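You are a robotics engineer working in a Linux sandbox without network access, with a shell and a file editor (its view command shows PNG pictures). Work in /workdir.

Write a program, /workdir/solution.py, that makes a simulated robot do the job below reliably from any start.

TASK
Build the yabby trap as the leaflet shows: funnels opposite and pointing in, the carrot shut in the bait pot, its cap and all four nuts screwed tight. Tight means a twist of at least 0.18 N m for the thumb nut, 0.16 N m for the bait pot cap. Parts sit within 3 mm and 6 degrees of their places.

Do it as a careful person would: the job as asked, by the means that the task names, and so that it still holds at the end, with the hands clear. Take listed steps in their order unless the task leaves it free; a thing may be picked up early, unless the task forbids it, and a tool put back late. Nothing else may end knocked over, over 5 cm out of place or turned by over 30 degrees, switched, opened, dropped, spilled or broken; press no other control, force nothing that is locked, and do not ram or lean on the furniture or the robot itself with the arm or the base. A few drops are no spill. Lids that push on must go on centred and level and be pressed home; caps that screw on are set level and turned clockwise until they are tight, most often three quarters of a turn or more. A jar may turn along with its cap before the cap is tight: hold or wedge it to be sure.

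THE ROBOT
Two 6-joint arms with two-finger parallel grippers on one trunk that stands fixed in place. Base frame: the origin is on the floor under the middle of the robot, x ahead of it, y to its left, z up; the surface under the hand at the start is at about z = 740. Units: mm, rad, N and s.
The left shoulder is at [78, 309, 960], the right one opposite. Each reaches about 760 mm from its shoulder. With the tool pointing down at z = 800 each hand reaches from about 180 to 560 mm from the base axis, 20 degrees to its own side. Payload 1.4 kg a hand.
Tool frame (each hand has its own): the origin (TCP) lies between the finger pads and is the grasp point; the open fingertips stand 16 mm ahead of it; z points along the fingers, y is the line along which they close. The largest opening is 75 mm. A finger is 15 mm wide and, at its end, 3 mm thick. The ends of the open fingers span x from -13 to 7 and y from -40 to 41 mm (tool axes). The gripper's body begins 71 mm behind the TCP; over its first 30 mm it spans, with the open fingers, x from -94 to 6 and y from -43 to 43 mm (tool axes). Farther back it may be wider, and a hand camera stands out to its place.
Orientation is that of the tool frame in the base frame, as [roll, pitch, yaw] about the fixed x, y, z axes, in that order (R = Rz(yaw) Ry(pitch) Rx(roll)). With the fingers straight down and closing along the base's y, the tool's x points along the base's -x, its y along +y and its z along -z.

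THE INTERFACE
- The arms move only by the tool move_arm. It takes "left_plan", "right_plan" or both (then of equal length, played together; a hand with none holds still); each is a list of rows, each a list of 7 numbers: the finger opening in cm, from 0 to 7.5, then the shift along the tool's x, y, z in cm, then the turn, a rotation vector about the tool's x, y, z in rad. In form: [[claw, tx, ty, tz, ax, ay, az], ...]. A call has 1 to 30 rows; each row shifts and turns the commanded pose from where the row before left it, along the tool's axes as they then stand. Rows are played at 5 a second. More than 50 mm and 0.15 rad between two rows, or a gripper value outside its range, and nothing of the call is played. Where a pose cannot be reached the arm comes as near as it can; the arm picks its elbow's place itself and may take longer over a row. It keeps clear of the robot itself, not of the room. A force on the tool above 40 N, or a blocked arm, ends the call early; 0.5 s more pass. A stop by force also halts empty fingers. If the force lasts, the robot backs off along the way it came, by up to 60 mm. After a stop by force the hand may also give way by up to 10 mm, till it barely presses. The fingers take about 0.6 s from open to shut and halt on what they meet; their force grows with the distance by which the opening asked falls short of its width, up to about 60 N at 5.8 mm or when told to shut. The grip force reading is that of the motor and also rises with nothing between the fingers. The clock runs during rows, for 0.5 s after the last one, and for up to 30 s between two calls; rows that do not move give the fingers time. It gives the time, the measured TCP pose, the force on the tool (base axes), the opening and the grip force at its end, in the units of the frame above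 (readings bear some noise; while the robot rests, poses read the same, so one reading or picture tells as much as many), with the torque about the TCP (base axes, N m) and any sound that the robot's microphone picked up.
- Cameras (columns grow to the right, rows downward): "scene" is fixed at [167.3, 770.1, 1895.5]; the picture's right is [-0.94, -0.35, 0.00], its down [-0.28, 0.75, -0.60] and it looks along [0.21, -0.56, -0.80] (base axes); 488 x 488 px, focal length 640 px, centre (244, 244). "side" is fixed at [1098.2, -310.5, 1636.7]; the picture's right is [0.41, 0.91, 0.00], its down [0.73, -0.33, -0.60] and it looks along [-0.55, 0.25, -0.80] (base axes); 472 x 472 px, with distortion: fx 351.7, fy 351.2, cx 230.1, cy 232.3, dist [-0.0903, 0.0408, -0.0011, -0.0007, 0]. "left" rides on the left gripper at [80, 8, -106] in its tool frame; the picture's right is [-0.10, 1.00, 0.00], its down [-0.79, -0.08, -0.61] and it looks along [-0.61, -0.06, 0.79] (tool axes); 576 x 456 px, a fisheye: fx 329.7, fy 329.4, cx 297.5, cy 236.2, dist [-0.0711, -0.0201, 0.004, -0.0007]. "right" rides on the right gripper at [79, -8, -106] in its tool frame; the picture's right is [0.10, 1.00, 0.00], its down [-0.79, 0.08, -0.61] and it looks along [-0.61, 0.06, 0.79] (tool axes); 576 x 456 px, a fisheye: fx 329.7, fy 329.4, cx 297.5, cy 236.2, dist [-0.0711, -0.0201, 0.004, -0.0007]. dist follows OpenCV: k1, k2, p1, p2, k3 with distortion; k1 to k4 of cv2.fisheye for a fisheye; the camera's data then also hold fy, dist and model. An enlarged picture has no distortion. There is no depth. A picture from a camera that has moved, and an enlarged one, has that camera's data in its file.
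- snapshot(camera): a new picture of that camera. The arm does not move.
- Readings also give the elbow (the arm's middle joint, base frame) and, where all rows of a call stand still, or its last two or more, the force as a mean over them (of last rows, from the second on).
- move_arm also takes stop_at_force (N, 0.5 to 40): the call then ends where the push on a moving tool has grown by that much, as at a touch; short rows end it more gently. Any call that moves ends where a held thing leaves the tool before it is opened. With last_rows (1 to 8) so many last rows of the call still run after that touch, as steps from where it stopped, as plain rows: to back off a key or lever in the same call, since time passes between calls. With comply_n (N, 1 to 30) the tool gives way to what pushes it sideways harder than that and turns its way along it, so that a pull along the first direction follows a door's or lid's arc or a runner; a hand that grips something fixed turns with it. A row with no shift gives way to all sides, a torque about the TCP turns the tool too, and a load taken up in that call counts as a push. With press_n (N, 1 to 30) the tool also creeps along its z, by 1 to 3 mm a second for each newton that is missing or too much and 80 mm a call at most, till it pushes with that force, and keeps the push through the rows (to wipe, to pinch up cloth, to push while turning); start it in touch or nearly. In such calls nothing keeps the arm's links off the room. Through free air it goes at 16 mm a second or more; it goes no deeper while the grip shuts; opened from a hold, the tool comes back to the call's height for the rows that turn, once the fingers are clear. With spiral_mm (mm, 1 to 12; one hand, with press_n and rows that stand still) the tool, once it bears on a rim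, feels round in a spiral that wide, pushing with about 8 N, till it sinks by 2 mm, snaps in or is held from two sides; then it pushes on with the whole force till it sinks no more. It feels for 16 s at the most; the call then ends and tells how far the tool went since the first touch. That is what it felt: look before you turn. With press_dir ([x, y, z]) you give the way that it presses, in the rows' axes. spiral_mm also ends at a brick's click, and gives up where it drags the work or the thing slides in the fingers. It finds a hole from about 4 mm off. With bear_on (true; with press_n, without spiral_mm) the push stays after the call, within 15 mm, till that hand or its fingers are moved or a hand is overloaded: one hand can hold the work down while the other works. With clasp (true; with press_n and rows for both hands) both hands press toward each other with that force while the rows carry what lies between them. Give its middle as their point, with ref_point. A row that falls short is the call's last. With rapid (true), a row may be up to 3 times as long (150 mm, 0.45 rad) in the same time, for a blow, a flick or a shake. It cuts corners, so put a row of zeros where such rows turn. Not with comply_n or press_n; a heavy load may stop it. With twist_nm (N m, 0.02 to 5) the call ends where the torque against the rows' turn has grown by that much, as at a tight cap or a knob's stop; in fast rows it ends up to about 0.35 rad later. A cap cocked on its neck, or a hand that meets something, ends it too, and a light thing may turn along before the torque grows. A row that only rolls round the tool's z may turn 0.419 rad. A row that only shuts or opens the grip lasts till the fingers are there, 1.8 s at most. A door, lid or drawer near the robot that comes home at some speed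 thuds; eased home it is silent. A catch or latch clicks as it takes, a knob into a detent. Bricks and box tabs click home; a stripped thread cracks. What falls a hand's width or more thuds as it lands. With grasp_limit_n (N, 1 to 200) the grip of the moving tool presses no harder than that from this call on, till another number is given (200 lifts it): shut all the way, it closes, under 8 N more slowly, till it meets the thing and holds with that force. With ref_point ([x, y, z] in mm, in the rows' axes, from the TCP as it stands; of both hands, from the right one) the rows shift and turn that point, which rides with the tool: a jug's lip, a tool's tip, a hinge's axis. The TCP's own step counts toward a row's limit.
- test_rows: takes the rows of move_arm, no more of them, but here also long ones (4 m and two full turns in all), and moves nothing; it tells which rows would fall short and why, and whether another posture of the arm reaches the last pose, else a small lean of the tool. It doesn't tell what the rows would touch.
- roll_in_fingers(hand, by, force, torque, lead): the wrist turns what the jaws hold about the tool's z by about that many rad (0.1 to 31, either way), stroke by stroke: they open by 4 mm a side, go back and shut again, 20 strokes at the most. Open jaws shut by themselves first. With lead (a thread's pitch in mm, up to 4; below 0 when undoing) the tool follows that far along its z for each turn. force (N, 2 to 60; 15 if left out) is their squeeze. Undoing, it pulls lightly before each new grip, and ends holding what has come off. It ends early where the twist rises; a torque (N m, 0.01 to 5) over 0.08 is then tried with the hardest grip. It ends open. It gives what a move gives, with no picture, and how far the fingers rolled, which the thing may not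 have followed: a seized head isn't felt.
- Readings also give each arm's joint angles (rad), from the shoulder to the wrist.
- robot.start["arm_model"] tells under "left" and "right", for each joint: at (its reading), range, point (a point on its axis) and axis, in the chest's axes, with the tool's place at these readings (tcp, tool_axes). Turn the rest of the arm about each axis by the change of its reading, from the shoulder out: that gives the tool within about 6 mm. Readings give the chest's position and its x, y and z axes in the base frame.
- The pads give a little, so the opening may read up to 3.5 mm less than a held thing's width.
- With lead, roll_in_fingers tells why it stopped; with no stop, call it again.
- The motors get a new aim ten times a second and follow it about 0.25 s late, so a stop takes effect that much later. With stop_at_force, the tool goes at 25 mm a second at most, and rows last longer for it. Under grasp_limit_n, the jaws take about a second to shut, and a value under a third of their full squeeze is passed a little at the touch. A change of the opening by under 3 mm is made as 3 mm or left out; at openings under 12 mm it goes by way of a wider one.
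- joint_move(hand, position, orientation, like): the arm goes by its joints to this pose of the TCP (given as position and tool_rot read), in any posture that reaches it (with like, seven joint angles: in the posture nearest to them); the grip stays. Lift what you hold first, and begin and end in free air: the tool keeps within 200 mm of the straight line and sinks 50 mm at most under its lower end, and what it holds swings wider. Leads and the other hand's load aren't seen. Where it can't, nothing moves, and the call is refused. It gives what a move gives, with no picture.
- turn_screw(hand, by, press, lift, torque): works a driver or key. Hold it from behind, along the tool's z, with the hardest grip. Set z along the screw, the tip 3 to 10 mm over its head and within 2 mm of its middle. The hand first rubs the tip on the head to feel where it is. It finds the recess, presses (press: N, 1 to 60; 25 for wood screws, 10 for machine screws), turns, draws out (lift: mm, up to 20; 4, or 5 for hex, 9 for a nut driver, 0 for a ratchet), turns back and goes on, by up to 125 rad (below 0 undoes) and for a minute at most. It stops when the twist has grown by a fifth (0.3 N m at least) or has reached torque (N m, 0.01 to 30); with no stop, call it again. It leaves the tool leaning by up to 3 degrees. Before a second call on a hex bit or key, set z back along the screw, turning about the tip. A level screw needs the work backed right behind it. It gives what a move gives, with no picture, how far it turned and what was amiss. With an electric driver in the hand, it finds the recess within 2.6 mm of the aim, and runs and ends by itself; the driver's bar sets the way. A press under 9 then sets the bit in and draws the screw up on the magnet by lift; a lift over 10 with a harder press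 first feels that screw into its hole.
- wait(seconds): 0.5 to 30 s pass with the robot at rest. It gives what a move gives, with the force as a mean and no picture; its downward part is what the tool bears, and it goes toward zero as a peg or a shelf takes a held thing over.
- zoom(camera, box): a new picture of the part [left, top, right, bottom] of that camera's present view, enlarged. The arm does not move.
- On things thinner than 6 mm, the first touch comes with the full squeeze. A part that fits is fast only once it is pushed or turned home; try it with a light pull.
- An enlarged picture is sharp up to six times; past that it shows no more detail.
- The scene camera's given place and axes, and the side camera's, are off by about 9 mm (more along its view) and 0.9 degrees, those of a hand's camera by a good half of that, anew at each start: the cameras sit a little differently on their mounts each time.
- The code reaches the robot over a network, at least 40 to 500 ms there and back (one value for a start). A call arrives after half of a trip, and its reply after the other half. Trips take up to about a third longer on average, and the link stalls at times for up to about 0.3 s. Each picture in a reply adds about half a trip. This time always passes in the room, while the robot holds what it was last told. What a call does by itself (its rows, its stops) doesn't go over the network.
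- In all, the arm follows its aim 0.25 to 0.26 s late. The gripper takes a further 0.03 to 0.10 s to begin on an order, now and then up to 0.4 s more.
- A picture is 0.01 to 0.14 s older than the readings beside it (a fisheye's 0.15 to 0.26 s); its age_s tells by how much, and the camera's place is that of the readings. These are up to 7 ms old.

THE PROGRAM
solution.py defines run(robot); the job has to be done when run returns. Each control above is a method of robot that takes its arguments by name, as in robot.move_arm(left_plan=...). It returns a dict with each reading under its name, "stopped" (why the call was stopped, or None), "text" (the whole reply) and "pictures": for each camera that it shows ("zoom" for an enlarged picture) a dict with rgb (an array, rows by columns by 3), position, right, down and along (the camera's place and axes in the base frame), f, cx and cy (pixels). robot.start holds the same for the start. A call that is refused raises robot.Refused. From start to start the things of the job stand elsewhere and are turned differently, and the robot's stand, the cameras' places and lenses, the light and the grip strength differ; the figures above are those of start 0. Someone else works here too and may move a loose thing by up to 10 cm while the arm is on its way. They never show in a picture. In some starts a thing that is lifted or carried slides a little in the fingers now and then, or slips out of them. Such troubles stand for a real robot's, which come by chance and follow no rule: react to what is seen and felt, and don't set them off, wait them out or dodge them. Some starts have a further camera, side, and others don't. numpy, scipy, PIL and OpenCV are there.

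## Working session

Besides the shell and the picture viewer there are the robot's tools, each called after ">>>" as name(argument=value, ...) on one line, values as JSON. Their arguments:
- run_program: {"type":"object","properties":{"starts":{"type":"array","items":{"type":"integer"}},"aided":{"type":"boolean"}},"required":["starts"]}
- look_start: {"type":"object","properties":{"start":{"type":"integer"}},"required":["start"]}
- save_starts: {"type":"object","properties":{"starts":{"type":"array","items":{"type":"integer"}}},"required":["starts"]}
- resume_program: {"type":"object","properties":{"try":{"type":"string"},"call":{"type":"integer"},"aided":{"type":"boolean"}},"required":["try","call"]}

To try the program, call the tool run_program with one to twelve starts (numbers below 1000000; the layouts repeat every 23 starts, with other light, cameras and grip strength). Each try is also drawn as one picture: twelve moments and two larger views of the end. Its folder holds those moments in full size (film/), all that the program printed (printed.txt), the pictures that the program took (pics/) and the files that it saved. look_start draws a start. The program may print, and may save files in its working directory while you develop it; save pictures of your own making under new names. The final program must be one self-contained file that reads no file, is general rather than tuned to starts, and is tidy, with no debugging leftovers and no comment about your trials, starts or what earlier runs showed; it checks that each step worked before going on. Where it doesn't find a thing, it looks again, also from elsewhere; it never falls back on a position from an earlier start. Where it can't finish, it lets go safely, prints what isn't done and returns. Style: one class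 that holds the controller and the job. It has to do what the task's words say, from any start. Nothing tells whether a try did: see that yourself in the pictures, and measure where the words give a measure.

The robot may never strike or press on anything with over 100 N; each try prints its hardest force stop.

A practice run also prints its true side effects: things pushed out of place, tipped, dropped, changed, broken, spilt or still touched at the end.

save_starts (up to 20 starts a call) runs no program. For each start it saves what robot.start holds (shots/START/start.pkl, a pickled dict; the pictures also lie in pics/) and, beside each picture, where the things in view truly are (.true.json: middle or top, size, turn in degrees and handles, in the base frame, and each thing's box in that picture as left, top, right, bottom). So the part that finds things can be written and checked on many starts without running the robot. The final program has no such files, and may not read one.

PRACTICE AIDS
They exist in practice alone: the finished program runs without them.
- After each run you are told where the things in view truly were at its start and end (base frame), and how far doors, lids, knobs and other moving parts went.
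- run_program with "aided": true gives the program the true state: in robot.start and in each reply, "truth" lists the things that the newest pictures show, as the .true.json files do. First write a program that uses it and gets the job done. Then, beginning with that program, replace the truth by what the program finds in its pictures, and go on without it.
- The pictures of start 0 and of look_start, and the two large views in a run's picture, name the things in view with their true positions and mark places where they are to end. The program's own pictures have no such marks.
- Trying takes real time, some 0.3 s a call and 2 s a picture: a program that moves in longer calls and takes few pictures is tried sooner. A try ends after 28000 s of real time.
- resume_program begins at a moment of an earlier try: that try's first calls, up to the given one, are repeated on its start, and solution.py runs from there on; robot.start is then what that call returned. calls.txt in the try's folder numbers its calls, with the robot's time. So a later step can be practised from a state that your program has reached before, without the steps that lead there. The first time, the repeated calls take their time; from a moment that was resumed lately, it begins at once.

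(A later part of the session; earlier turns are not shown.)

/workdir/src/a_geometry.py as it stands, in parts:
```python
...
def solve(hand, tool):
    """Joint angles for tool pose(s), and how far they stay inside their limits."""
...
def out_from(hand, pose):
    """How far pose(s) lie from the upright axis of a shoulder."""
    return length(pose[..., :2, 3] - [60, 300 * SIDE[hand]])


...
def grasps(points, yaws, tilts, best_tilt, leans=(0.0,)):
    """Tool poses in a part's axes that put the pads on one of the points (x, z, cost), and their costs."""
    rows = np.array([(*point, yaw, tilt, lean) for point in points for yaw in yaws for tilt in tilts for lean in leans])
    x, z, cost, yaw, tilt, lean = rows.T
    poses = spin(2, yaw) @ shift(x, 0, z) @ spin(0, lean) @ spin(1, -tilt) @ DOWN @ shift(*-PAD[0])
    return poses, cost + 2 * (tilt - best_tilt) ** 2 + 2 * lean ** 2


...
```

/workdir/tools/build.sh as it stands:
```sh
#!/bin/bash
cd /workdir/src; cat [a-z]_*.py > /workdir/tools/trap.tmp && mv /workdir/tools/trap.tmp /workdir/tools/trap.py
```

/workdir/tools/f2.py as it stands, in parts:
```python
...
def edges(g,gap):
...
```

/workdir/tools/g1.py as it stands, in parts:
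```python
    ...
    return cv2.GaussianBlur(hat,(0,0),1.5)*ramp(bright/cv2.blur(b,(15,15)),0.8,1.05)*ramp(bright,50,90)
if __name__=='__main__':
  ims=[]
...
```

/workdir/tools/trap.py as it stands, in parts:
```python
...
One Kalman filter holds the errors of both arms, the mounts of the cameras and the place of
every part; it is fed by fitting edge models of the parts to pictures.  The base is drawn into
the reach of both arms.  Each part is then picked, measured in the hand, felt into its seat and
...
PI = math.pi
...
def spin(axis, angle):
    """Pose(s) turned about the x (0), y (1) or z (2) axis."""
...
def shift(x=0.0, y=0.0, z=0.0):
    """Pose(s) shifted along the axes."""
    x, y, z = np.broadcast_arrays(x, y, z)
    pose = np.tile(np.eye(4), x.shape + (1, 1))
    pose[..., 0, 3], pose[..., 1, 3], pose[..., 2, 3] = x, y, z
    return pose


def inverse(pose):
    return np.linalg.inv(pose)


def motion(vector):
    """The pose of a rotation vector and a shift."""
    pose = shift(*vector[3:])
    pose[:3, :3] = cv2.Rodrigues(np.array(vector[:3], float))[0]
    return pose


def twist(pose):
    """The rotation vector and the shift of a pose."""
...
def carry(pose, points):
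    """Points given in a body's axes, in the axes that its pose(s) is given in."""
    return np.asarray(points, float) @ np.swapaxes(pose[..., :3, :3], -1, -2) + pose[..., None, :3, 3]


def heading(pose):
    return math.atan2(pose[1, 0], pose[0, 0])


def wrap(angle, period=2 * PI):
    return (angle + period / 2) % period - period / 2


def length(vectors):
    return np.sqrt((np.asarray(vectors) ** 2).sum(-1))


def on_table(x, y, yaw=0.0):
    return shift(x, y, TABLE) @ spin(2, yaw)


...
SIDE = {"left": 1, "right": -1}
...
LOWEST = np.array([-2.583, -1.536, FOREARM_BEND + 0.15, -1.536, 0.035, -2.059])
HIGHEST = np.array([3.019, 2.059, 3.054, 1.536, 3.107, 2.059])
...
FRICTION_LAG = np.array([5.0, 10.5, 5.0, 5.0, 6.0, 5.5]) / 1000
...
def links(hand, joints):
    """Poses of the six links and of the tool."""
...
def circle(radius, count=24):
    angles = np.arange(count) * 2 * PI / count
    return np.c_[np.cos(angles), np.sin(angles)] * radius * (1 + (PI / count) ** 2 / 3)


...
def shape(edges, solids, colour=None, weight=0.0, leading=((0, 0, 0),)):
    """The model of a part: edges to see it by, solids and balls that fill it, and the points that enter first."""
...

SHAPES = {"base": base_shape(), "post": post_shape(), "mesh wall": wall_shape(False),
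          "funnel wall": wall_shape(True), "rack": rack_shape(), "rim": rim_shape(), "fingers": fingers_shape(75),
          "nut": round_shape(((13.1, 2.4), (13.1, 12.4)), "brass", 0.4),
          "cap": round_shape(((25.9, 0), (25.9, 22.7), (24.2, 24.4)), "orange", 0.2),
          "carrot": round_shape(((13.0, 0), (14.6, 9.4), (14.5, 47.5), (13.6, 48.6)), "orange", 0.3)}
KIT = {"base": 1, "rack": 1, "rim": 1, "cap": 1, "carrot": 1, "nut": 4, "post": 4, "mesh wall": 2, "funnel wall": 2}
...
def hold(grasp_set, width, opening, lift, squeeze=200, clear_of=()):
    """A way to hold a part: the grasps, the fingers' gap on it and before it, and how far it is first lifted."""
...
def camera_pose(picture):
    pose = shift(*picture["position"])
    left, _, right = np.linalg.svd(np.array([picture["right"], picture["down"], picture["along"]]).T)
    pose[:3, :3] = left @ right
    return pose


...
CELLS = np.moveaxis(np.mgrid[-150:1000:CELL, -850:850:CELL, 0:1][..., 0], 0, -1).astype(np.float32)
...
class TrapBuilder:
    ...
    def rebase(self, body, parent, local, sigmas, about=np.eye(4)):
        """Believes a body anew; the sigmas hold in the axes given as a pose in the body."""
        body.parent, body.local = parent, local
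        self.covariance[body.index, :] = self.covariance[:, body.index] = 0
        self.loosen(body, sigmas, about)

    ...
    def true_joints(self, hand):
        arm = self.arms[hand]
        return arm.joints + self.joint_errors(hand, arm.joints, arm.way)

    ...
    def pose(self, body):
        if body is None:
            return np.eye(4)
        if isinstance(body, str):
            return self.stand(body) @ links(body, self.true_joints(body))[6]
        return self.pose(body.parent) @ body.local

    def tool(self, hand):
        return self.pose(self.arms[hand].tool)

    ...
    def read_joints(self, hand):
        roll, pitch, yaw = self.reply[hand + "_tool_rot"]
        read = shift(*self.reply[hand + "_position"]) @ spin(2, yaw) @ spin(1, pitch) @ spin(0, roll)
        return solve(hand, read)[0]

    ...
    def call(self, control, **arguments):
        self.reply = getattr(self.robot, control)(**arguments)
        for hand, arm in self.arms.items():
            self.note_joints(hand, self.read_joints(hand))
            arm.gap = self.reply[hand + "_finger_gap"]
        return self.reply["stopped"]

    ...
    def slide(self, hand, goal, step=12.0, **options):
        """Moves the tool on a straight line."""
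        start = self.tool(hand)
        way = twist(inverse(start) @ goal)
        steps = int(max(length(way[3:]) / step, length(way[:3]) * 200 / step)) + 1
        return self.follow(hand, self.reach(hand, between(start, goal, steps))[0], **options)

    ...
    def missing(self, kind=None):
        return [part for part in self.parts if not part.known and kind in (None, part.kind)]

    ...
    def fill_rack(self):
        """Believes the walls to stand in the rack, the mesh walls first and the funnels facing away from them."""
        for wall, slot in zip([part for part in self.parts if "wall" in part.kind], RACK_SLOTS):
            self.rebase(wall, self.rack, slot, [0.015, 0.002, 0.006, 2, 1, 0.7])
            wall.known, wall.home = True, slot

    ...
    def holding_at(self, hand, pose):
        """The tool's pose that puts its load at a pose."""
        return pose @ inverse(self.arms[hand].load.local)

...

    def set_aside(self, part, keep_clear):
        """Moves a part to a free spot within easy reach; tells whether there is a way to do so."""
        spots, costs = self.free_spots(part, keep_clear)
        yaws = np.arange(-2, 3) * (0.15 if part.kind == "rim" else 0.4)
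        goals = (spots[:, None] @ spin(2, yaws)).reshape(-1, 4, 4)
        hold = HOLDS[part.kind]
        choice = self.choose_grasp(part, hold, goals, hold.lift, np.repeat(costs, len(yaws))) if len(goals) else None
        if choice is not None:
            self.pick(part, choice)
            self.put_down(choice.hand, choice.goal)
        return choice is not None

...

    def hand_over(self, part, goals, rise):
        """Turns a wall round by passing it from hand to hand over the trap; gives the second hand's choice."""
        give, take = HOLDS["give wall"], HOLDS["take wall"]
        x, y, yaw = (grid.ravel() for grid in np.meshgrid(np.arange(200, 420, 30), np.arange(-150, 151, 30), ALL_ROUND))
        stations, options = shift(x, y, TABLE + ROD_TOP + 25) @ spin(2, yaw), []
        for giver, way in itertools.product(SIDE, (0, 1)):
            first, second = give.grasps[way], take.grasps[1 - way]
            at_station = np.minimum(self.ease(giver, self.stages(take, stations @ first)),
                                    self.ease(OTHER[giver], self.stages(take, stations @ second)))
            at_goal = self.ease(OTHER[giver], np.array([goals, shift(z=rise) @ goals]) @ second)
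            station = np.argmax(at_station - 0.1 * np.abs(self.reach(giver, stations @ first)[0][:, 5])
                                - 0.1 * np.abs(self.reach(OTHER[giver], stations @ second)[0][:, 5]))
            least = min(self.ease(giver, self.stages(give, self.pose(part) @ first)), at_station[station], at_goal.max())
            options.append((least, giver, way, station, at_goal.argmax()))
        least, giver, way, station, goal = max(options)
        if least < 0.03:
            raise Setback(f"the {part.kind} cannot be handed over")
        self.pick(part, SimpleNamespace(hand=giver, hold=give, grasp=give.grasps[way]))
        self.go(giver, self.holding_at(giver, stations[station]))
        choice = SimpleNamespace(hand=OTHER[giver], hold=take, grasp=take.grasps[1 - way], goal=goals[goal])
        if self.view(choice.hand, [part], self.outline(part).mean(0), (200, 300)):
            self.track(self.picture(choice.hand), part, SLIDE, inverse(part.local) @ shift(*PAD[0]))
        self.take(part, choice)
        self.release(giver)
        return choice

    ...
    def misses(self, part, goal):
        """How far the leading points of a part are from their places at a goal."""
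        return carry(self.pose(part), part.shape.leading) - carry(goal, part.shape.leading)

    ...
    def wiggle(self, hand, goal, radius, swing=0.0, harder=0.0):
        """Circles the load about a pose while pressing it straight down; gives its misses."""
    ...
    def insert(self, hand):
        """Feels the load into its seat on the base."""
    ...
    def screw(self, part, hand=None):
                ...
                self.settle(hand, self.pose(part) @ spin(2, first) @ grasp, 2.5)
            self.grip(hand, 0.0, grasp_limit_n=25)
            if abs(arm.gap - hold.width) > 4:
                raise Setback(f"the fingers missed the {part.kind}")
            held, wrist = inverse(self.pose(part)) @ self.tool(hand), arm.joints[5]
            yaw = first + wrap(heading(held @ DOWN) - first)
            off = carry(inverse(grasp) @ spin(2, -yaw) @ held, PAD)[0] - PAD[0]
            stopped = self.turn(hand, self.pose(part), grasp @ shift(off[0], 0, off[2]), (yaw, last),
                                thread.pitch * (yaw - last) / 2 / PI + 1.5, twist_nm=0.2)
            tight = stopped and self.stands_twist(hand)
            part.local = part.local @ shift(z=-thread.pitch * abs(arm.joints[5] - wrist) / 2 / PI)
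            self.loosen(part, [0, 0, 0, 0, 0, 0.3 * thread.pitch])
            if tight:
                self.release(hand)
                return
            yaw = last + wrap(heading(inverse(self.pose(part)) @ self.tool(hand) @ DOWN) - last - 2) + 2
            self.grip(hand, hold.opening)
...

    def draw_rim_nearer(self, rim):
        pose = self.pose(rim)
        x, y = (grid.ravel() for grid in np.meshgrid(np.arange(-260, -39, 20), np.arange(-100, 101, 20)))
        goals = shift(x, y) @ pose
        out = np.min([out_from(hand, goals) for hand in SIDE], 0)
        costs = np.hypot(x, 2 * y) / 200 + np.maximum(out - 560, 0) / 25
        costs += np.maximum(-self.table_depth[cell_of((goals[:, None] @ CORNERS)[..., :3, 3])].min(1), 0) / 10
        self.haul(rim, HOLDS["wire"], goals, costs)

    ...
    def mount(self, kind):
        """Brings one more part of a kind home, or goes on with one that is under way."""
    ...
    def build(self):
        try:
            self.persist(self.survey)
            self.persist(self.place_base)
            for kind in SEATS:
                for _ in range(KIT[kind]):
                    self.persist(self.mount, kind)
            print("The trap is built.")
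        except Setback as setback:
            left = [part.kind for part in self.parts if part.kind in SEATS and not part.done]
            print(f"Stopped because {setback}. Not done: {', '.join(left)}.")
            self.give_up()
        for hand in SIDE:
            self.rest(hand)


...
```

```bash
cd /workdir; python3 - <<'EOF'
p='/workdir/src/g_job.py'; s=open(p).read()
s=s.replace('''                for _ in range(KIT[kind]):
                    self.persist(self.mount, kind)''','''                while any(part.kind == kind and not part.done for part in self.parts):
                    self.persist(self.mount, kind)''')
open(p,'w').write(s)
EOF
cp tools/dev.py tools/dev_old.py
cat > tools/dev.py <<'EOF'
"""development wrapper: logging, overlays, truth"""
import sys,os,pickle,time,copy,functools,traceback
import trap
from trap import *
np.set_printoptions(precision=1,suppress=True,linewidth=220)
KIND={'yabby trap base':'base','corner post':'post','mesh wall':'mesh wall','funnel wall':'funnel wall','carrot chunk':'carrot','top rim':'rim','thumb nut':'nut','bait pot cap':'cap'}
def overlay(picture,fit,s=1):
    im=np.ascontiguousarray(picture['rgb']).copy()
    if s!=1: im=cv2.resize(im,None,fx=s,fy=s,interpolation=cv2.INTER_CUBIC)
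    if fit is not None:
        for u,a in zip(fit.pixels,fit.agrees):
            cv2.circle(im,(int((u[0]+.5)*s*8-4),int((u[1]+.5)*s*8-4)),10,(0,255,0) if a>.4 else (255,0,255),-1,cv2.LINE_AA,3)
    return im
_fit=trap.fit_edges
LAST={}
def logged_fit(picture,model,expected,spread,scenery):
    t=time.process_time(); fit=_fit(picture,model,expected,spread,scenery); LAST.update(fit=fit,expected=expected,spread=spread,scenery=scenery,t=time.process_time()-t); return fit
trap.fit_edges=logged_fit
LOG=[None]
def brief(v):
    if isinstance(v,Body): return v.kind+'@%d,%d'%tuple(ME[0].pose(v)[:2,3])
    if isinstance(v,np.ndarray):
        if v.shape==(4,4): return 'P(%.0f %.0f %.0f y%.0f t%.0f)'%(*v[:3,3],np.degrees(heading(v)),np.degrees(np.arccos(min(1,abs(v[2,2])))))
        return str(v.ravel()) if v.size<=12 else 'A%s'%(v.shape,)
    if isinstance(v,SimpleNamespace):
        if hasattr(v,'grasp'): return 'choice(%s tilt %.0f at %s goal %s cost %.2f)'%(v.hand,np.degrees(np.arccos(-v.grasp[2,2])),v.grasp[:3,3],brief(getattr(v,'goal',None)),getattr(v,'cost',0))
        return 'ns'
    if isinstance(v,(list,tuple)): return '['+' '.join(map(brief,v))+']'
    if isinstance(v,float): return '%.2f'%v
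    if callable(v): return v.__name__
    return str(v)
ME=[None]
class Dev(TrapBuilder):
    nfit=0; ncall=0; dump=True; depth=0; saving=True; check=True
    def __init__(s,robot):
        ME[0]=s; super().__init__(robot)
    def log(s,*a):
        if LOG[0] is None: LOG[0]=open('log.txt','w',buffering=1)
        print('%4d %4.0f'%(s.ncall,s.reply['time']),' '*s.depth,*a,file=LOG[0])
    def call(s,control,**k):
        s.ncall+=1; r=super().call(control,**k)
        if r: s.log('STOPPED',control,r)
        extra=[l for l in s.reply['text'].split('\n') if l and not l.startswith(('left','right','chest','time'))]
        if extra: s.log('TEXT',*extra)
        return r
    def picture(s,camera,box=None):
        s.ncall+=1; p=super().picture(camera,box); p['n']=s.ncall; return p
    def match(s,picture,body):
        fit=super().match(picture,body); s.nfit+=1
        txt='none' if fit is None else 'match %.2f n %d surprise %.1f stout %.1f move %s'%(fit.match,fit.points,fit.surprise,fit.stout,twist(inverse(LAST['expected'])@fit.pose)*[57.3,57.3,57.3,1,1,1])
        s.log('fit %d %s %s %s%s'%(s.nfit,picture['camera'],body.kind,txt,' LOW' if fit is not None and (fit.match<.45 or fit.surprise>6) else ''))
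        if s.dump:
            os.makedirs('fits',exist_ok=True); h=picture['camera']; n=picture.get('n',0)
            if not os.path.exists('fits/p%d%s.pkl'%(n,h)):
                pic={k:v for k,v in picture.items() if k not in('features','rgb')}; pic['jpg']=cv2.imencode('.jpg',np.ascontiguousarray(picture['rgb']),[1,93,cv2.IMWRITE_JPEG_SAMPLING_FACTOR,cv2.IMWRITE_JPEG_SAMPLING_FACTOR_444])[1]
                pickle.dump(pic,open('fits/p%d%s.pkl'%(n,h),'wb'))
            pickle.dump(dict(pic='p%d%s'%(n,h),kind=body.kind,camera=s.pose(s.cameras[h]),world=s.pose(body),**LAST),open('fits/%d.pkl'%s.nfit,'wb'))
        return fit
    def show(s,h,tag=''):
        a=s.arms[h]; r=s.reply
        s.log(tag,h[0],'tcp',s.tool(h)[:3,3],'lag',np.round((a.aim-a.joints)*1000).astype(int),'F',r[h+'_force'],'T',r[h+'_ft_torque'],'gap',r[h+'_finger_gap'],r[h+'_grip_force'])
    def follow(s,hand,path,*a,**k):
        r=super().follow(hand,path,*a,**k)
        if not k.get('free',True): s.show(hand,'pushed miss %s'%(links(hand,s.true_joints(hand))[6]-links(hand,np.array(path)[-1])[6])[:3,3])
        return r
    def grip(s,hand,claw,*a,**k):
        r=super().grip(hand,claw,*a,**k); s.show(hand,'grip %.0f'%claw); return r
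    def survey(s):
        if s.table_depth is None: super().survey()
    def persist(s,step,*a):
        r=super().persist(step,*a)
        if s.saving: s.save('s%d'%s.ncall)
        return r
    def state(s):
        for h,a in s.arms.items(): s.log(h,'root',twist(shift(-60,-300*SIDE[h],-960)@s.pose(a.root))*[1e3,1e3,1e3,1,1,1],'off',a.errors[0]*1000,'flex',a.errors[2]*1000,'back',a.errors[3]*1000,'sag',a.sag*1000,'tool',twist(a.tool.local)*[1e3,1e3,1e3,1,1,1],'mount',twist(inverse(a.mount)@s.cameras[h].local)*[1e3,1e3,1e3,1,1,1])
    def beliefs(s):
        out=[]
        for p in s.parts:
            e=p.shape.edges[:,:2].reshape(-1,3); c=carry(s.pose(p),[(e.min(0)+e.max(0))/2])[0]
            out.append((p.kind,p.known,c.tolist(),float(np.degrees(heading(s.pose(p))))))
        return out
    def save(s,name='state'):
        d={k:v for k,v in s.__dict__.items() if k not in('robot',)}; d['reply']={k:v for k,v in s.reply.items() if k!='pictures'}
        d['lenses']={c:{k:v for k,v in p.items() if k!='features'} for c,p in s.lenses.items()}; d['beliefs_']=s.beliefs()
        pickle.dump(d,open(name+'.pkl','wb')); s.log('SAVED',name); s.state()
    @classmethod
    def load(cls,robot,path):
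        s=cls.__new__(cls); s.__dict__.update(pickle.load(open(path,'rb'))); s.robot=robot; ME[0]=s; s.depth=0
        for b in s.bodies: b.shape=SHAPES.get(b.kind)
        return s
def wrap_method(name):
    def method(s,*a,**k):
        s.log('>',name,*map(brief,a),*['%s=%s'%(n,brief(v)) for n,v in k.items()]); s.depth+=1; t=time.process_time()
        try: r=getattr(super(Dev,s),name)(*a,**k)
        except Setback as e:
            s.depth-=1; s.log('<',name,'SETBACK',e); raise
        s.depth-=1; t=time.process_time()-t
        if r is not None or t>3: s.log('<',name,brief(r),'cpu %.0f'%t if t>3 else '')
        return r
    method.__name__=name; setattr(Dev,name,method)
for name in 'look look_out search confirm calibrate rest go view take release put_down set_aside plan_haul haul hand_over wiggle aim_at lower insert stands_twist screw height_over_seat place_base draw_rim_nearer fetch mount recover give_up lose'.split():
    if hasattr(TrapBuilder,name): wrap_method(name)
def load_fit(run,n):
    d=pickle.load(open(f'{run}/fits/{n}.pkl','rb'))
    if isinstance(d['pic'],str): d['pic']=pickle.load(open(f"{run}/fits/{d['pic']}.pkl",'rb'))
    d['pic']['rgb']=cv2.imdecode(d['pic']['jpg'],1); return d
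EOF
cat > tools/mock0.py <<'EOF'
"""kinematic stand-in: runs the job's planning on the layouts"""
import sys,pickle,json; sys.path.insert(0,'/workdir/tools')
from dev import *
def truth_of(n):
    T=[]
    for c in ('scene','side','left','right'):
        try:
            for t in json.load(open(f'/workdir/shots/{n}/pics/000_{c}.true.json'))['things']:
                if not any(u['name']==t['name'] and u['centre']==t['centre'] for u in T): T.append(t)
        except FileNotFoundError: pass
    return T
class Mock:
    class Refused(Exception): pass
    def __init__(s,n):
        s.n=n; s.start=pickle.load(open(f'/workdir/shots/{n}/start.pkl','rb'))
        s.start['truth']=truth_of(n); s.r=dict(s.start); s.P={}; s.strokes=0
        for h in SIDE:
            r,p,y=s.r[h+'_tool_rot']; s.P[h]=shift(*s.r[h+'_position'])@spin(2,y)@spin(1,p)@spin(0,r)
        s.mount={h:inverse(s.P[h])@camera_pose(s.start['pictures'][h]) for h in SIDE}; s.r['text']=''
    def rep(s):
        for h in SIDE:
            a=s.P[h]; s.r[h+'_position']=a[:3,3].tolist(); s.r[h+'_tool_rot']=[math.atan2(a[2,1],a[2,2]),-math.asin(a[2,0]),heading(a)]
        s.r['stopped']=None; return dict(s.r)
    def move_arm(s,left_plan=None,right_plan=None,**k):
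        for h,pl in (('left',left_plan),('right',right_plan)):
            for r in pl or []:
                m=3 if k.get('rapid') else 1
                assert length(r[1:4])<5*m and length(r[4:])<.15*m and 0<=r[0]<=7.5,r
                s.P[h]=s.P[h]@motion(np.r_[r[4:],np.array(r[1:4])*10]); s.r[h+'_finger_gap']=r[0]*10 or ME[0].arms[h].hold.width; s.r['time']+=.2
        s.r['time']+=.5; r=s.rep()
        if 'twist_nm' in k:
            s.strokes+=1
            if s.strokes%3==0: r['stopped']='twist'
        return r
    def joint_move(s,hand,position,orientation,**k):
        s.P[hand]=shift(*position)@spin(2,orientation[2])@spin(1,orientation[1])@spin(0,orientation[0]); return s.rep()
    def wait(s,**k): return s.rep()
    def snapshot(s,camera):
        p=dict(s.start['pictures'].get(camera,s.start['pictures']['scene']))
        if camera in SIDE:
            C=s.P[camera]@s.mount[camera]; p.update(position=C[:3,3],right=C[:3,0],down=C[:3,1],along=C[:3,2])
        return dict(pictures={camera:p})
    def zoom(s,camera,box): return dict(pictures=dict(zoom=s.snapshot(camera)['pictures'][camera]))
trap.FRICTION_LAG[:]=0
class M(Dev):
    dump=False; saving=False; jitter=0
    def measure(s,picture,body,least=.45): return True
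    def stands_twist(s,hand): return True
    def height_over_seat(s,part): return 0
    def lower(s,hand,goal): s.slide(hand,s.holding_at(hand,goal))
    def holding(s,hand,joints): return np.zeros(6)
    def follow(s,hand,path,*a,**k):
        if not k.get('free',True) and (s.arms[hand].load is None or s.arms[hand].load.seat is None or s.arms[hand].load.kind=='cap'): k['push']=0
        m=np.minimum(np.array(path)-LOWEST,HIGHEST-np.array(path)).min()
        if m<-.02: s.log('LIMIT %.2f'%m); print('  limit %.2f'%m,[f.name for f in traceback.extract_stack()[-7:-1] if f.name!='method'])
        return super().follow(hand,path,*a,**k)
    def survey(s):
        T=s.robot.start['truth']; w=[t for t in T if t['name']=='mesh wall']; f=[t for t in T if t['name']=='funnel wall']
        yaw=np.radians(w[0]['yaw']); w.sort(key=lambda t:-length(np.subtract(t['centre'],f[0]['centre'])))
        s.rebase(s.rack,None,on_table(*w[0]['centre'][:2],yaw)@shift(0,81),np.ones(6)*1e-3); s.rack.known=True; s.fill_rack()
        for t in T:
            k=KIND.get(t['name'])
            if k is None or 'wall' in k: continue
            p=s.missing(k)[0]; yaw=np.radians(t['yaw']); yaw=wrap(yaw,PI/2) if k=='base' else yaw
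            s.rebase(p,None,on_table(*t['centre'][:2],yaw),np.ones(6)*1e-3); p.known=True
        x,y=CELLS[...,0],CELLS[...,1]
        s.table_depth=np.minimum(x-180,800-abs(y)) if s.robot.n%23!=22 else (x+y-183)/1.414
for name in ('set_aside','hand_over','draw_rim_nearer','haul'):
    def f(s,*a,name=name,**k):
        b=brief(a[0]); r=getattr(Dev,name)(s,*a,**k); print('  ',name,b,'->',brief(s.pose(a[0])),r if r is False else ''); return r
    f.__name__=name; setattr(M,name,f)
if __name__=='__main__':
    for n in sys.argv[1:]:
        os.makedirs('/tmp/mock'+n,exist_ok=True); os.chdir('/tmp/mock'+n); LOG[0]=None
        print('LAYOUT',n); t=time.time(); s=M(Mock(int(n)))
        try: s.build()
        except Exception: traceback.print_exc(file=sys.stdout)
        print('  calls',s.ncall,'sim %.0f cpu %.0f'%(s.reply['time'],time.time()-t),flush=True)
EOF
tools/build.sh; export OMP_NUM_THREADS=1 OPENBLAS_NUM_THREADS=1; time python3 tools/mock0.py 0
```

```text
LAYOUT 0
   set_aside nut@361,4 -> P(280 200 740 y-133 t0) 
   haul base@588,-44 -> P(306 -28 740 y0 t0) 
Setback: the post did not go in.
Setback: the post did not go in.
Setback: the post did not go in.
Setback: the post did not go in.
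Setback: the post did not go in.
Setback: the post did not go in.
Stopped because the post did not go in. Not done: rim, nut, nut, nut, nut, post, post, post, post, mesh wall, mesh wall, funnel wall, funnel wall.
  calls 274 sim 285 cpu 4
real	0m5.076s
user	0m4.902s
sys	0m0.087s
```

```bash
cd /workdir; grep -n "mount post" /tmp/mock0/log.txt | head -1; sed -n '1,130p' /tmp/mock0/log.txt | cut -c1-200 | tail -45
```

```text
88:  84  125  > mount post
  82  122     pushed miss [-0.1 -0.1 -0. ] r tcp [306.5 -28.9 805.4] lag [0 0 0 0 0 0] F [-0.8, -0.4, 0.6] T [0.0, 0.0, 0.01] gap 51 0.1
  83  123     grip 75 r tcp [306.5 -28.9 805.4] lag [0 0 0 0 0 0] F [-0.8, -0.4, 0.6] T [0.0, 0.0, 0.01] gap 75.0 0.1
  84  125  > mount post
  84  125   > fetch post
  84  125    > take post@613,405 choice(left tilt 30 at [-0.  -3.6 88.3] goal P(418 84 750 y-90 t0) cost 0.86)
  84  125     > go left P(585 423 880 y147 t30) P(597 415 854 y147 t30) P(610 407 828 y147 t30) P(610 407 858 y147 t30)
  89  131     grip 0 l tcp [609.9 407.  828.3] lag [0 0 0 0 0 0] F [-0.3, -0.3, -0.7] T [0.02, 0.02, -0.01] gap 22 0.0
  90  132   < fetch post@612,404 
  90  132   > insert left
  90  132    > go left P(414 84 995 y-180 t30) P(414 84 970 y-180 t30) P(414 84 838 y-180 t30)
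  90  132     > rest right
  92  137     < rest True 
  93  141    > aim_at left P(418 84 894 y-90 t0) [left]
  95  141    < aim_at True 
  96  143    > aim_at left P(418 84 882 y-90 t0) [left]
  98  143    < aim_at True 
  99  144    pushed miss [-0.  0.  0.] l tcp [414.3  84.  968.3] lag [0 0 0 0 0 0] F [-0.3, -0.3, -0.7] T [0.02, 0.02, -0.01] gap 22 0.0
  99  144    > wiggle left P(418 84 882 y-90 t0) 0 0
 100  145     pushed miss [-6.4  3.4 -9.8] l tcp [407.9  87.3 958.5] lag [0 0 0 0 0 0] F [-0.3, -0.3, -0.7] T [0.02, 0.02, -0.01] gap 22 0.0
 100  145    < wiggle [ -9.8   5.2 -11.8] 
 101  146    pushed miss [-0.   0.   0.1] l tcp [407.8  87.4 982.5] lag [0 0 0 0 0 0] F [-0.3, -0.3, -0.7] T [0.02, 0.02, -0.01] gap 22 0.0
 102  147    > aim_at left P(418 84 882 y-90 t0) [left]
 104  147    < aim_at True 
 105  148    pushed miss [-0.  0.  0.] l tcp [414.3  84.  968.3] lag [0 0 0 0 0 0] F [-0.3, -0.3, -0.7] T [0.02, 0.02, -0.01] gap 22 0.0
 105  148    > wiggle left P(418 84 882 y-90 t0) 0 0
 106  149     pushed miss [-6.4  3.4 -9.8] l tcp [407.9  87.3 958.5] lag [0 0 0 0 0 0] F [-0.3, -0.3, -0.7] T [0.02, 0.02, -0.01] gap 22 0.0
 106  149    < wiggle [ -9.8   5.2 -11.8] 
 107  150    pushed miss [-0.   0.   0.1] l tcp [407.8  87.4 982.5] lag [0 0 0 0 0 0] F [-0.3, -0.3, -0.7] T [0.02, 0.02, -0.01] gap 22 0.0
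 108  151    > aim_at left P(418 84 882 y-90 t0) [left]
 110  151    < aim_at True 
 111  153    pushed miss [-0.  0.  0.] l tcp [414.3  84.  968.3] lag [0 0 0 0 0 0] F [-0.3, -0.3, -0.7] T [0.02, 0.02, -0.01] gap 22 0.0
 111  153    > wiggle left P(418 84 882 y-90 t0) 0 0
 112  154     pushed miss [-6.4  3.4 -9.8] l tcp [407.9  87.3 958.5] lag [0 0 0 0 0 0] F [-0.3, -0.3, -0.7] T [0.02, 0.02, -0.01] gap 22 0.0
 112  154    < wiggle [ -9.8   5.2 -11.8] 
 113  155    pushed miss [-0.   0.   0.1] l tcp [407.8  87.4 982.5] lag [0 0 0 0 0 0] F [-0.3, -0.3, -0.7] T [0.02, 0.02, -0.01] gap 22 0.0
 114  156    > aim_at left P(418 84 882 y-90 t0) [left]
 116  156    < aim_at True 
 117  157    pushed miss [-0.  0.  0.] l tcp [414.3  84.  968.3] lag [0 0 0 0 0 0] F [-0.3, -0.3, -0.7] T [0.02, 0.02, -0.01] gap 22 0.0
 117  157    > wiggle left P(418 84 882 y-90 t0) 0 0
 118  158     pushed miss [-6.4  3.4 -9.8] l tcp [407.9  87.3 958.5] lag [0 0 0 0 0 0] F [-0.3, -0.3, -0.7] T [0.02, 0.02, -0.01] gap 22 0.0
 118  158    < wiggle [ -9.8   5.2 -11.8] 
 119  159    pushed miss [-0.   0.   0.1] l tcp [407.8  87.4 982.5] lag [0 0 0 0 0 0] F [-0.3, -0.3, -0.7] T [0.02, 0.02, -0.01] gap 22 0.0
 119  159   < insert SETBACK the post did not go in
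 119  159  < mount SETBACK the post did not go in
 119  159  > recover
```

```bash
cd /workdir; python3 - <<'EOF'
p='/workdir/tools/mock0.py'; s=open(p).read()
s=s.replace("    def holding(s","""    def wiggle(s,hand,goal,radius,swing=0,harder=0):
        s.slide(hand,s.holding_at(hand,shift(z=0 if harder or s.arms[hand].load.kind=='cap' else -8)@goal)); return s.misses(s.arms[hand].load,goal)
    def holding(s""")
open(p,'w').write(s)
EOF
export OMP_NUM_THREADS=1 OPENBLAS_NUM_THREADS=1; (python3 tools/mock0.py 0 1 2 3 4 5 6 7 8 9 10 > /tmp/ma.txt 2>&1 &  python3 tools/mock0.py 11 12 13 14 15 16 17 18 19 20 21 22 > /tmp/mb.txt 2>&1; wait); cat /tmp/ma.txt /tmp/mb.txt | uniq | cut -c1-160
```

```text
LAYOUT 0
   set_aside nut@361,4 -> P(280 200 740 y-133 t0) 
   haul base@588,-44 -> P(306 -28 740 y0 t0) 
   hand_over funnel wall@538,299 -> P(200 30 907 y-75 t0) 
The trap is built.
  calls 490 sim 661 cpu 16
LAYOUT 1
   set_aside cap@382,-145 -> P(360 -300 740 y-112 t0) 
   set_aside nut@329,-18 -> P(300 280 740 y48 t0) 
   set_aside nut@318,119 -> P(300 380 740 y113 t0) 
   haul base@571,102 -> P(300 36 740 y-0 t0) 
   hand_over funnel wall@493,455 -> P(200 30 907 y-75 t0) 
The trap is built.
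  calls 521 sim 706 cpu 25
LAYOUT 2
   set_aside nut@368,-115 -> P(300 -380 740 y61 t0) 
   haul base@610,52 -> P(312 4 740 y0 t0) 
   hand_over funnel wall@544,400 -> P(200 30 907 y-75 t0) 
The trap is built.
  calls 489 sim 669 cpu 18
LAYOUT 3
   haul base@423,211 -> P(306 204 740 y0 t0) 
   set_aside cap@650,-304 -> P(420 -0 740 y5 t0) 
Setback: the funnel wall cannot be handed over.
Stopped because the funnel wall cannot be handed over. Not done: rim, nut, nut, nut, nut, funnel wall.
  calls 264 sim 357 cpu 7
LAYOUT 4
   set_aside nut@343,-131 -> P(300 -280 740 y-29 t0) 
   haul base@606,-49 -> P(312 -44 740 y5 t0) 
Setback: the funnel wall cannot be handed over.
Stopped because the funnel wall cannot be handed over. Not done: rim, nut, nut, nut, nut, funnel wall, funnel wall.
  calls 230 sim 301 cpu 7
LAYOUT 5
   set_aside nut@354,-55 -> P(420 -240 740 y-114 t0) 
   set_aside nut@420,-136 -> P(400 -340 740 y14 t0) 
   haul base@602,49 -> P(306 12 740 y0 t0) 
   hand_over funnel wall@482,401 -> P(200 30 907 y-75 t0) 
The trap is built.
  calls 506 sim 698 cpu 16
LAYOUT 6
   set_aside nut@334,-155 -> P(320 -220 740 y-2 t0) 
   set_aside nut@417,-84 -> P(420 -220 740 y80 t0) 
   haul base@583,15 -> P(312 -4 740 y0 t0) 
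   hand_over funnel wall@565,358 -> P(200 30 907 y-75 t0) 
The trap is built.
  calls 505 sim 690 cpu 17
LAYOUT 7
   set_aside nut@379,56 -> P(300 300 740 y-111 t0) 
   haul base@573,49 -> P(306 28 740 y0 t0) 
   hand_over funnel wall@530,401 -> P(200 30 907 y-75 t0) 
The trap is built.
  calls 491 sim 671 cpu 17
LAYOUT 8
   set_aside cap@329,-63 -> P(280 -420 740 y15 t0) 
   set_aside nut@405,-93 -> P(420 -200 740 y-9 t0) 
   haul base@570,112 -> P(312 4 740 y-0 t0) 
   hand_over funnel wall@560,454 -> P(200 30 907 y-75 t0) 
The trap is built.
  calls 507 sim 702 cpu 20
LAYOUT 9
   set_aside nut@338,207 -> P(260 440 740 y92 t0) 
   haul base@500,213 -> P(306 204 740 y-0 t0) 
   set_aside cap@369,-229 -> P(340 -0 740 y-100 t0) 
Setback: the funnel wall cannot be handed over.
Stopped because the funnel wall cannot be handed over. Not done: rim, nut, nut, nut, nut, funnel wall.
  calls 277 sim 372 cpu 10
LAYOUT 10
   set_aside nut@365,7 -> P(300 240 740 y-67 t0) 
   haul base@573,-42 -> P(312 4 740 y0 t0) 
   hand_over funnel wall@555,302 -> P(200 30 907 y-75 t0) 
The trap is built.
  calls 489 sim 663 cpu 16
LAYOUT 11
   set_aside nut@436,88 -> P(280 280 740 y17 t0) 
   set_aside nut@406,-118 -> P(420 -320 740 y97 t0) 
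   set_aside nut@370,-7 -> P(280 -180 740 y-115 t0) 
   haul base@638,105 -> P(306 28 740 y-0 t0) 
   hand_over funnel wall@480,442 -> P(200 30 907 y-75 t0) 
The trap is built.
  calls 521 sim 711 cpu 25
LAYOUT 12
   set_aside nut@334,70 -> P(320 260 740 y134 t0) 
   set_aside nut@382,-42 -> P(300 -300 740 y-102 t0) 
   haul base@595,47 -> P(306 20 740 y-0 t0) 
   hand_over funnel wall@541,407 -> P(200 30 907 y-75 t0) 
The trap is built.
  calls 505 sim 698 cpu 15
LAYOUT 13
   haul base@625,-40 -> P(306 -4 740 y0 t0) 
   hand_over funnel wall@569,299 -> P(200 30 907 y-75 t0) 
   set_aside nut@608,-228 -> P(360 -280 740 y-92 t0) 
   set_aside nut@529,-419 -> P(380 -440 740 y44 t0) 
   haul rim@787,-336 -> P(607 -396 740 y-175 t0) 
   draw_rim_nearer rim@787,-336 -> P(607 -396 740 y-175 t0) 
The trap is built.
  calls 522 sim 703 cpu 16
LAYOUT 14
   set_aside nut@330,79 -> P(280 240 740 y179 t0) 
   set_aside nut@330,-112 -> P(340 -220 740 y32 t0) 
   haul base@598,34 -> P(306 20 740 y0 t0) 
   hand_over funnel wall@465,384 -> P(200 30 907 y-75 t0) 
The trap is built.
  calls 505 sim 689 cpu 17
LAYOUT 15
   set_aside nut@372,76 -> P(280 220 740 y-34 t0) 
   set_aside nut@333,3 -> P(300 -220 740 y24 t0) 
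   haul base@577,19 -> P(312 -4 740 y0 t0) 
   hand_over funnel wall@481,355 -> P(200 30 907 y-75 t0) 
The trap is built.
  calls 502 sim 683 cpu 18
LAYOUT 16
   set_aside cap@370,-159 -> P(360 -280 740 y-85 t0) 
   set_aside nut@334,80 -> P(300 200 740 y33 t0) 
   set_aside nut@418,-22 -> P(300 320 740 y24 t0) 
   haul base@623,-22 -> P(306 -20 740 y0 t0) 
   hand_over funnel wall@522,335 -> P(200 30 907 y-75 t0) 
The trap is built.
  calls 522 sim 708 cpu 22
LAYOUT 17
   set_aside nut@396,50 -> P(300 240 740 y-160 t0) 
   set_aside nut@442,-32 -> P(420 -220 740 y144 t0) 
   haul base@623,7 -> P(312 -4 740 y0 t0) 
   hand_over funnel wall@568,349 -> P(200 30 907 y-75 t0) 
The trap is built.
  calls 505 sim 694 cpu 15
LAYOUT 18
   set_aside nut@382,121 -> P(300 260 740 y137 t0) 
   haul base@574,14 -> P(300 20 740 y0 t0) 
   hand_over funnel wall@507,346 -> P(200 30 907 y-75 t0) 
The trap is built.
  calls 492 sim 675 cpu 15
LAYOUT 19
   hand_over funnel wall@550,306 -> P(200 30 907 y-75 t0) 
   haul rim@767,-253 -> P(607 -173 740 y-5 t0) 
   draw_rim_nearer rim@767,-253 -> P(607 -173 740 y-5 t0) 
The trap is built.
  calls 473 sim 639 cpu 13
LAYOUT 20
   set_aside nut@351,115 -> P(300 260 740 y-77 t0) 
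   set_aside nut@374,-53 -> P(280 -220 740 y-77 t0) 
   haul base@571,62 -> P(312 4 740 y-0 t0) 
   hand_over funnel wall@535,396 -> P(200 30 907 y-75 t0) 
The trap is built.
  calls 507 sim 694 cpu 18
LAYOUT 21
   set_aside cap@410,-21 -> P(300 280 740 y92 t0) 
   set_aside nut@380,-143 -> P(280 -220 740 y-147 t0) 
   set_aside nut@300,-89 -> P(280 -400 740 y-40 t0) 
   haul base@620,104 -> P(312 4 740 y0 t0) 
   hand_over funnel wall@534,448 -> P(200 30 907 y-75 t0) 
The trap is built.
  calls 522 sim 718 cpu 19
LAYOUT 22
   set_aside rim@592,165 -> P(680 200 740 y-31 t0) 
   set_aside nut@279,213 -> P(280 0 740 y-102 t0) 
   set_aside nut@273,121 -> P(360 40 740 y72 t0) 
   set_aside nut@247,161 -> P(220 60 740 y159 t0) 
   haul base@411,402 -> P(318 260 740 y-0 t0) 
   set_aside cap@665,-51 -> P(400 -80 740 y103 t0) 
Setback: the funnel wall cannot be handed over.
Stopped because the funnel wall cannot be handed over. Not done: rim, nut, nut, nut, nut, funnel wall.
  calls 325 sim 452 cpu 22
```

```bash
cd /workdir; cat > tools/t3.py <<'EOF'
from dev import *
def ease(hand,tools): return solve(hand,tools)[1]
G,C=grasps([(x, WALL_PINCH, 0) for x in (0,-25,25,-50,-75)], [0], TILTS, 0.35)
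G2=grasps([(x, WALL_PINCH, 0) for x in (0,-25,25,-50)], [0], TILTS[:6], 0.35)[0]
GB=grasps([(x, WALL_PINCH, 0) for x in (0,-25,25,-50)], BOTH_WAYS, TILTS[:6], 0.35)[0]
T=HOLDS['take wall'].grasps
for cx in (300,312):
  for yaw in (-10,-5,0,5):
    print('cx',cx,'yaw',yaw)
    for cy in (-60,-45,-30,-15,0,20,40,60):
        S=on_table(cx,cy,np.radians(yaw)); f=SEATS['funnel wall']; r=f.rise
        def best(hand,P,g):
            e=np.minimum(ease(hand,P@g),ease(hand,shift(z=r)@P@g)); k=np.unravel_index(e.argmax(),e.shape); return e.max()
        m=SEATS['mesh wall'].places
        out=np.array([out_from(h,S@CORNERS) for h in SIDE]).min(0).max()
        P=HOLDS['post'].grasps; ps=SEATS['post']
        pe=min(np.sort(np.minimum(ease('left',S@pl[:,None]@P),ease('left',shift(z=ps.rise)@S@pl[:,None]@P)).max(0))[-8] for pl in ps.places)
        print('   cy %4d  right funnel %.2f (wide %.2f)  left funnel %.2f  mesh %.2f %.2f  nut r %.0f post %.2f'%(cy,best('left',S@f.places[0,0],G2),best('left',S@f.places[0,0],G),best('right',S@f.places[1,0],T),best('left',S@m[0,0],GB),best('left',S@m[1,0],GB),out,pe))
EOF
cd tools; python3 t3.py
```

```text
cx 300 yaw -10
   cy  -60  right funnel 0.39 (wide 0.56)  left funnel 0.28  mesh 0.46 0.80  nut r 457 post 0.52
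   cy  -45  right funnel 0.46 (wide 0.62)  left funnel 0.24  mesh 0.47 0.80  nut r 449 post 0.48
   cy  -30  right funnel 0.53 (wide 0.68)  left funnel 0.19  mesh 0.48 0.78  nut r 440 post 0.46
   cy  -15  right funnel 0.58 (wide 0.72)  left funnel 0.13  mesh 0.49 0.73  nut r 432 post 0.43
   cy    0  right funnel 0.62 (wide 0.76)  left funnel 0.06  mesh 0.49 0.68  nut r 425 post 0.40
   cy   20  right funnel 0.67 (wide 0.81)  left funnel -0.10  mesh 0.48 0.62  nut r 415 post 0.36
   cy   40  right funnel 0.71 (wide 0.83)  left funnel -0.22  mesh 0.46 0.59  nut r 407 post 0.35
   cy   60  right funnel 0.75 (wide 0.84)  left funnel -0.21  mesh 0.44 0.56  nut r 403 post 0.32
cx 300 yaw -5
   cy  -60  right funnel 0.24 (wide 0.40)  left funnel 0.38  mesh 0.57 0.84  nut r 444 post 0.52
   cy  -45  right funnel 0.34 (wide 0.50)  left funnel 0.34  mesh 0.58 0.83  nut r 436 post 0.49
   cy  -30  right funnel 0.42 (wide 0.56)  left funnel 0.30  mesh 0.58 0.79  nut r 427 post 0.45
   cy  -15  right funnel 0.48 (wide 0.62)  left funnel 0.26  mesh 0.58 0.74  nut r 420 post 0.43
   cy    0  right funnel 0.53 (wide 0.66)  left funnel 0.20  mesh 0.58 0.69  nut r 412 post 0.39
   cy   20  right funnel 0.59 (wide 0.72)  left funnel 0.11  mesh 0.57 0.65  nut r 403 post 0.35
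   cy   40  right funnel 0.64 (wide 0.76)  left funnel -0.06  mesh 0.55 0.63  nut r 406 post 0.32
   cy   60  right funnel 0.68 (wide 0.80)  left funnel -0.16  mesh 0.53 0.61  nut r 417 post 0.31
cx 300 yaw 0
   cy  -60  right funnel -0.02 (wide 0.20)  left funnel 0.47  mesh 0.67 0.86  nut r 431 post 0.53
   cy  -45  right funnel 0.18 (wide 0.35)  left funnel 0.44  mesh 0.67 0.86  nut r 422 post 0.49
   cy  -30  right funnel 0.29 (wide 0.43)  left funnel 0.41  mesh 0.67 0.81  nut r 414 post 0.46
   cy  -15  right funnel 0.37 (wide 0.50)  left funnel 0.37  mesh 0.67 0.76  nut r 406 post 0.43
   cy    0  right funnel 0.43 (wide 0.55)  left funnel 0.32  mesh 0.66 0.70  nut r 399 post 0.40
   cy   20  right funnel 0.50 (wide 0.62)  left funnel 0.25  mesh 0.65 0.68  nut r 409 post 0.35
   cy   40  right funnel 0.56 (wide 0.67)  left funnel 0.16  mesh 0.63 0.67  nut r 419 post 0.32
   cy   60  right funnel 0.61 (wide 0.72)  left funnel -0.02  mesh 0.61 0.63  nut r 431 post 0.27
cx 300 yaw 5
   cy  -60  right funnel -0.15 (wide -0.15)  left funnel 0.55  mesh 0.75 0.88  nut r 417 post 0.55
   cy  -45  right funnel -0.15 (wide 0.11)  left funnel 0.53  mesh 0.75 0.88  nut r 408 post 0.52
   cy  -30  right funnel 0.13 (wide 0.28)  left funnel 0.50  mesh 0.75 0.84  nut r 400 post 0.48
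   cy  -15  right funnel 0.25 (wide 0.37)  left funnel 0.47  mesh 0.75 0.78  nut r 405 post 0.44
   cy    0  right funnel 0.33 (wide 0.43)  left funnel 0.44  mesh 0.74 0.72  nut r 412 post 0.42
   cy   20  right funnel 0.41 (wide 0.51)  left funnel 0.38  mesh 0.73 0.71  nut r 422 post 0.38
   cy   40  right funnel 0.47 (wide 0.57)  left funnel 0.31  mesh 0.71 0.70  nut r 433 post 0.35
   cy   60  right funnel 0.53 (wide 0.63)  left funnel 0.21  mesh 0.68 0.65  nut r 444 post 0.31
cx 312 yaw -10
   cy  -60  right funnel 0.40 (wide 0.57)  left funnel 0.31  mesh 0.40 0.79  nut r 467 post 0.51
   cy  -45  right funnel 0.47 (wide 0.64)  left funnel 0.26  mesh 0.42 0.78  nut r 459 post 0.51
   cy  -30  right funnel 0.53 (wide 0.69)  left funnel 0.21  mesh 0.43 0.77  nut r 450 post 0.48
   cy  -15  right funnel 0.59 (wide 0.74)  left funnel 0.15  mesh 0.44 0.76  nut r 443 post 0.44
   cy    0  right funnel 0.63 (wide 0.78)  left funnel 0.08  mesh 0.44 0.71  nut r 435 post 0.41
   cy   20  right funnel 0.68 (wide 0.83)  left funnel -0.09  mesh 0.44 0.65  nut r 426 post 0.39
   cy   40  right funnel 0.73 (wide 0.84)  left funnel -0.20  mesh 0.43 0.60  nut r 418 post 0.37
   cy   60  right funnel 0.77 (wide 0.85)  left funnel -0.19  mesh 0.41 0.55  nut r 413 post 0.34
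cx 312 yaw -5
   cy  -60  right funnel 0.25 (wide 0.42)  left funnel 0.40  mesh 0.53 0.82  nut r 454 post 0.54
   cy  -45  right funnel 0.35 (wide 0.51)  left funnel 0.37  mesh 0.53 0.82  nut r 446 post 0.51
   cy  -30  right funnel 0.43 (wide 0.58)  left funnel 0.33  mesh 0.54 0.82  nut r 438 post 0.49
   cy  -15  right funnel 0.49 (wide 0.63)  left funnel 0.28  mesh 0.54 0.76  nut r 430 post 0.44
   cy    0  right funnel 0.54 (wide 0.68)  left funnel 0.22  mesh 0.54 0.71  nut r 423 post 0.42
   cy   20  right funnel 0.60 (wide 0.74)  left funnel 0.13  mesh 0.53 0.65  nut r 414 post 0.38
   cy   40  right funnel 0.65 (wide 0.78)  left funnel -0.06  mesh 0.52 0.63  nut r 416 post 0.34
   cy   60  right funnel 0.70 (wide 0.81)  left funnel -0.15  mesh 0.50 0.60  nut r 427 post 0.32
cx 312 yaw 0
   cy  -60  right funnel -0.02 (wide 0.19)  left funnel 0.50  mesh 0.63 0.85  nut r 440 post 0.54
   cy  -45  right funnel 0.18 (wide 0.35)  left funnel 0.47  mesh 0.63 0.85  nut r 432 post 0.52
   cy  -30  right funnel 0.30 (wide 0.45)  left funnel 0.43  mesh 0.63 0.83  nut r 424 post 0.48
   cy  -15  right funnel 0.38 (wide 0.52)  left funnel 0.39  mesh 0.63 0.78  nut r 417 post 0.45
   cy    0  right funnel 0.44 (wide 0.57)  left funnel 0.35  mesh 0.63 0.73  nut r 410 post 0.41
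   cy   20  right funnel 0.51 (wide 0.64)  left funnel 0.28  mesh 0.62 0.68  nut r 419 post 0.38
   cy   40  right funnel 0.57 (wide 0.69)  left funnel 0.18  mesh 0.60 0.66  nut r 430 post 0.33
   cy   60  right funnel 0.62 (wide 0.74)  left funnel -0.02  mesh 0.58 0.64  nut r 440 post 0.30
cx 312 yaw 5
   cy  -60  right funnel -0.15 (wide -0.15)  left funnel 0.58  mesh 0.73 0.87  nut r 427 post 0.55
   cy  -45  right funnel -0.15 (wide 0.11)  left funnel 0.56  mesh 0.72 0.88  nut r 419 post 0.53
   cy  -30  right funnel 0.12 (wide 0.29)  left funnel 0.53  mesh 0.72 0.86  nut r 411 post 0.50
   cy  -15  right funnel 0.25 (wide 0.38)  left funnel 0.50  mesh 0.72 0.80  nut r 416 post 0.47
   cy    0  right funnel 0.33 (wide 0.45)  left funnel 0.46  mesh 0.71 0.75  nut r 423 post 0.43
   cy   20  right funnel 0.42 (wide 0.53)  left funnel 0.40  mesh 0.70 0.70  nut r 432 post 0.39
   cy   40  right funnel 0.49 (wide 0.59)  left funnel 0.33  mesh 0.68 0.69  nut r 443 post 0.35
   cy   60  right funnel 0.54 (wide 0.65)  left funnel 0.23  mesh 0.66 0.67  nut r 454 post 0.31
```

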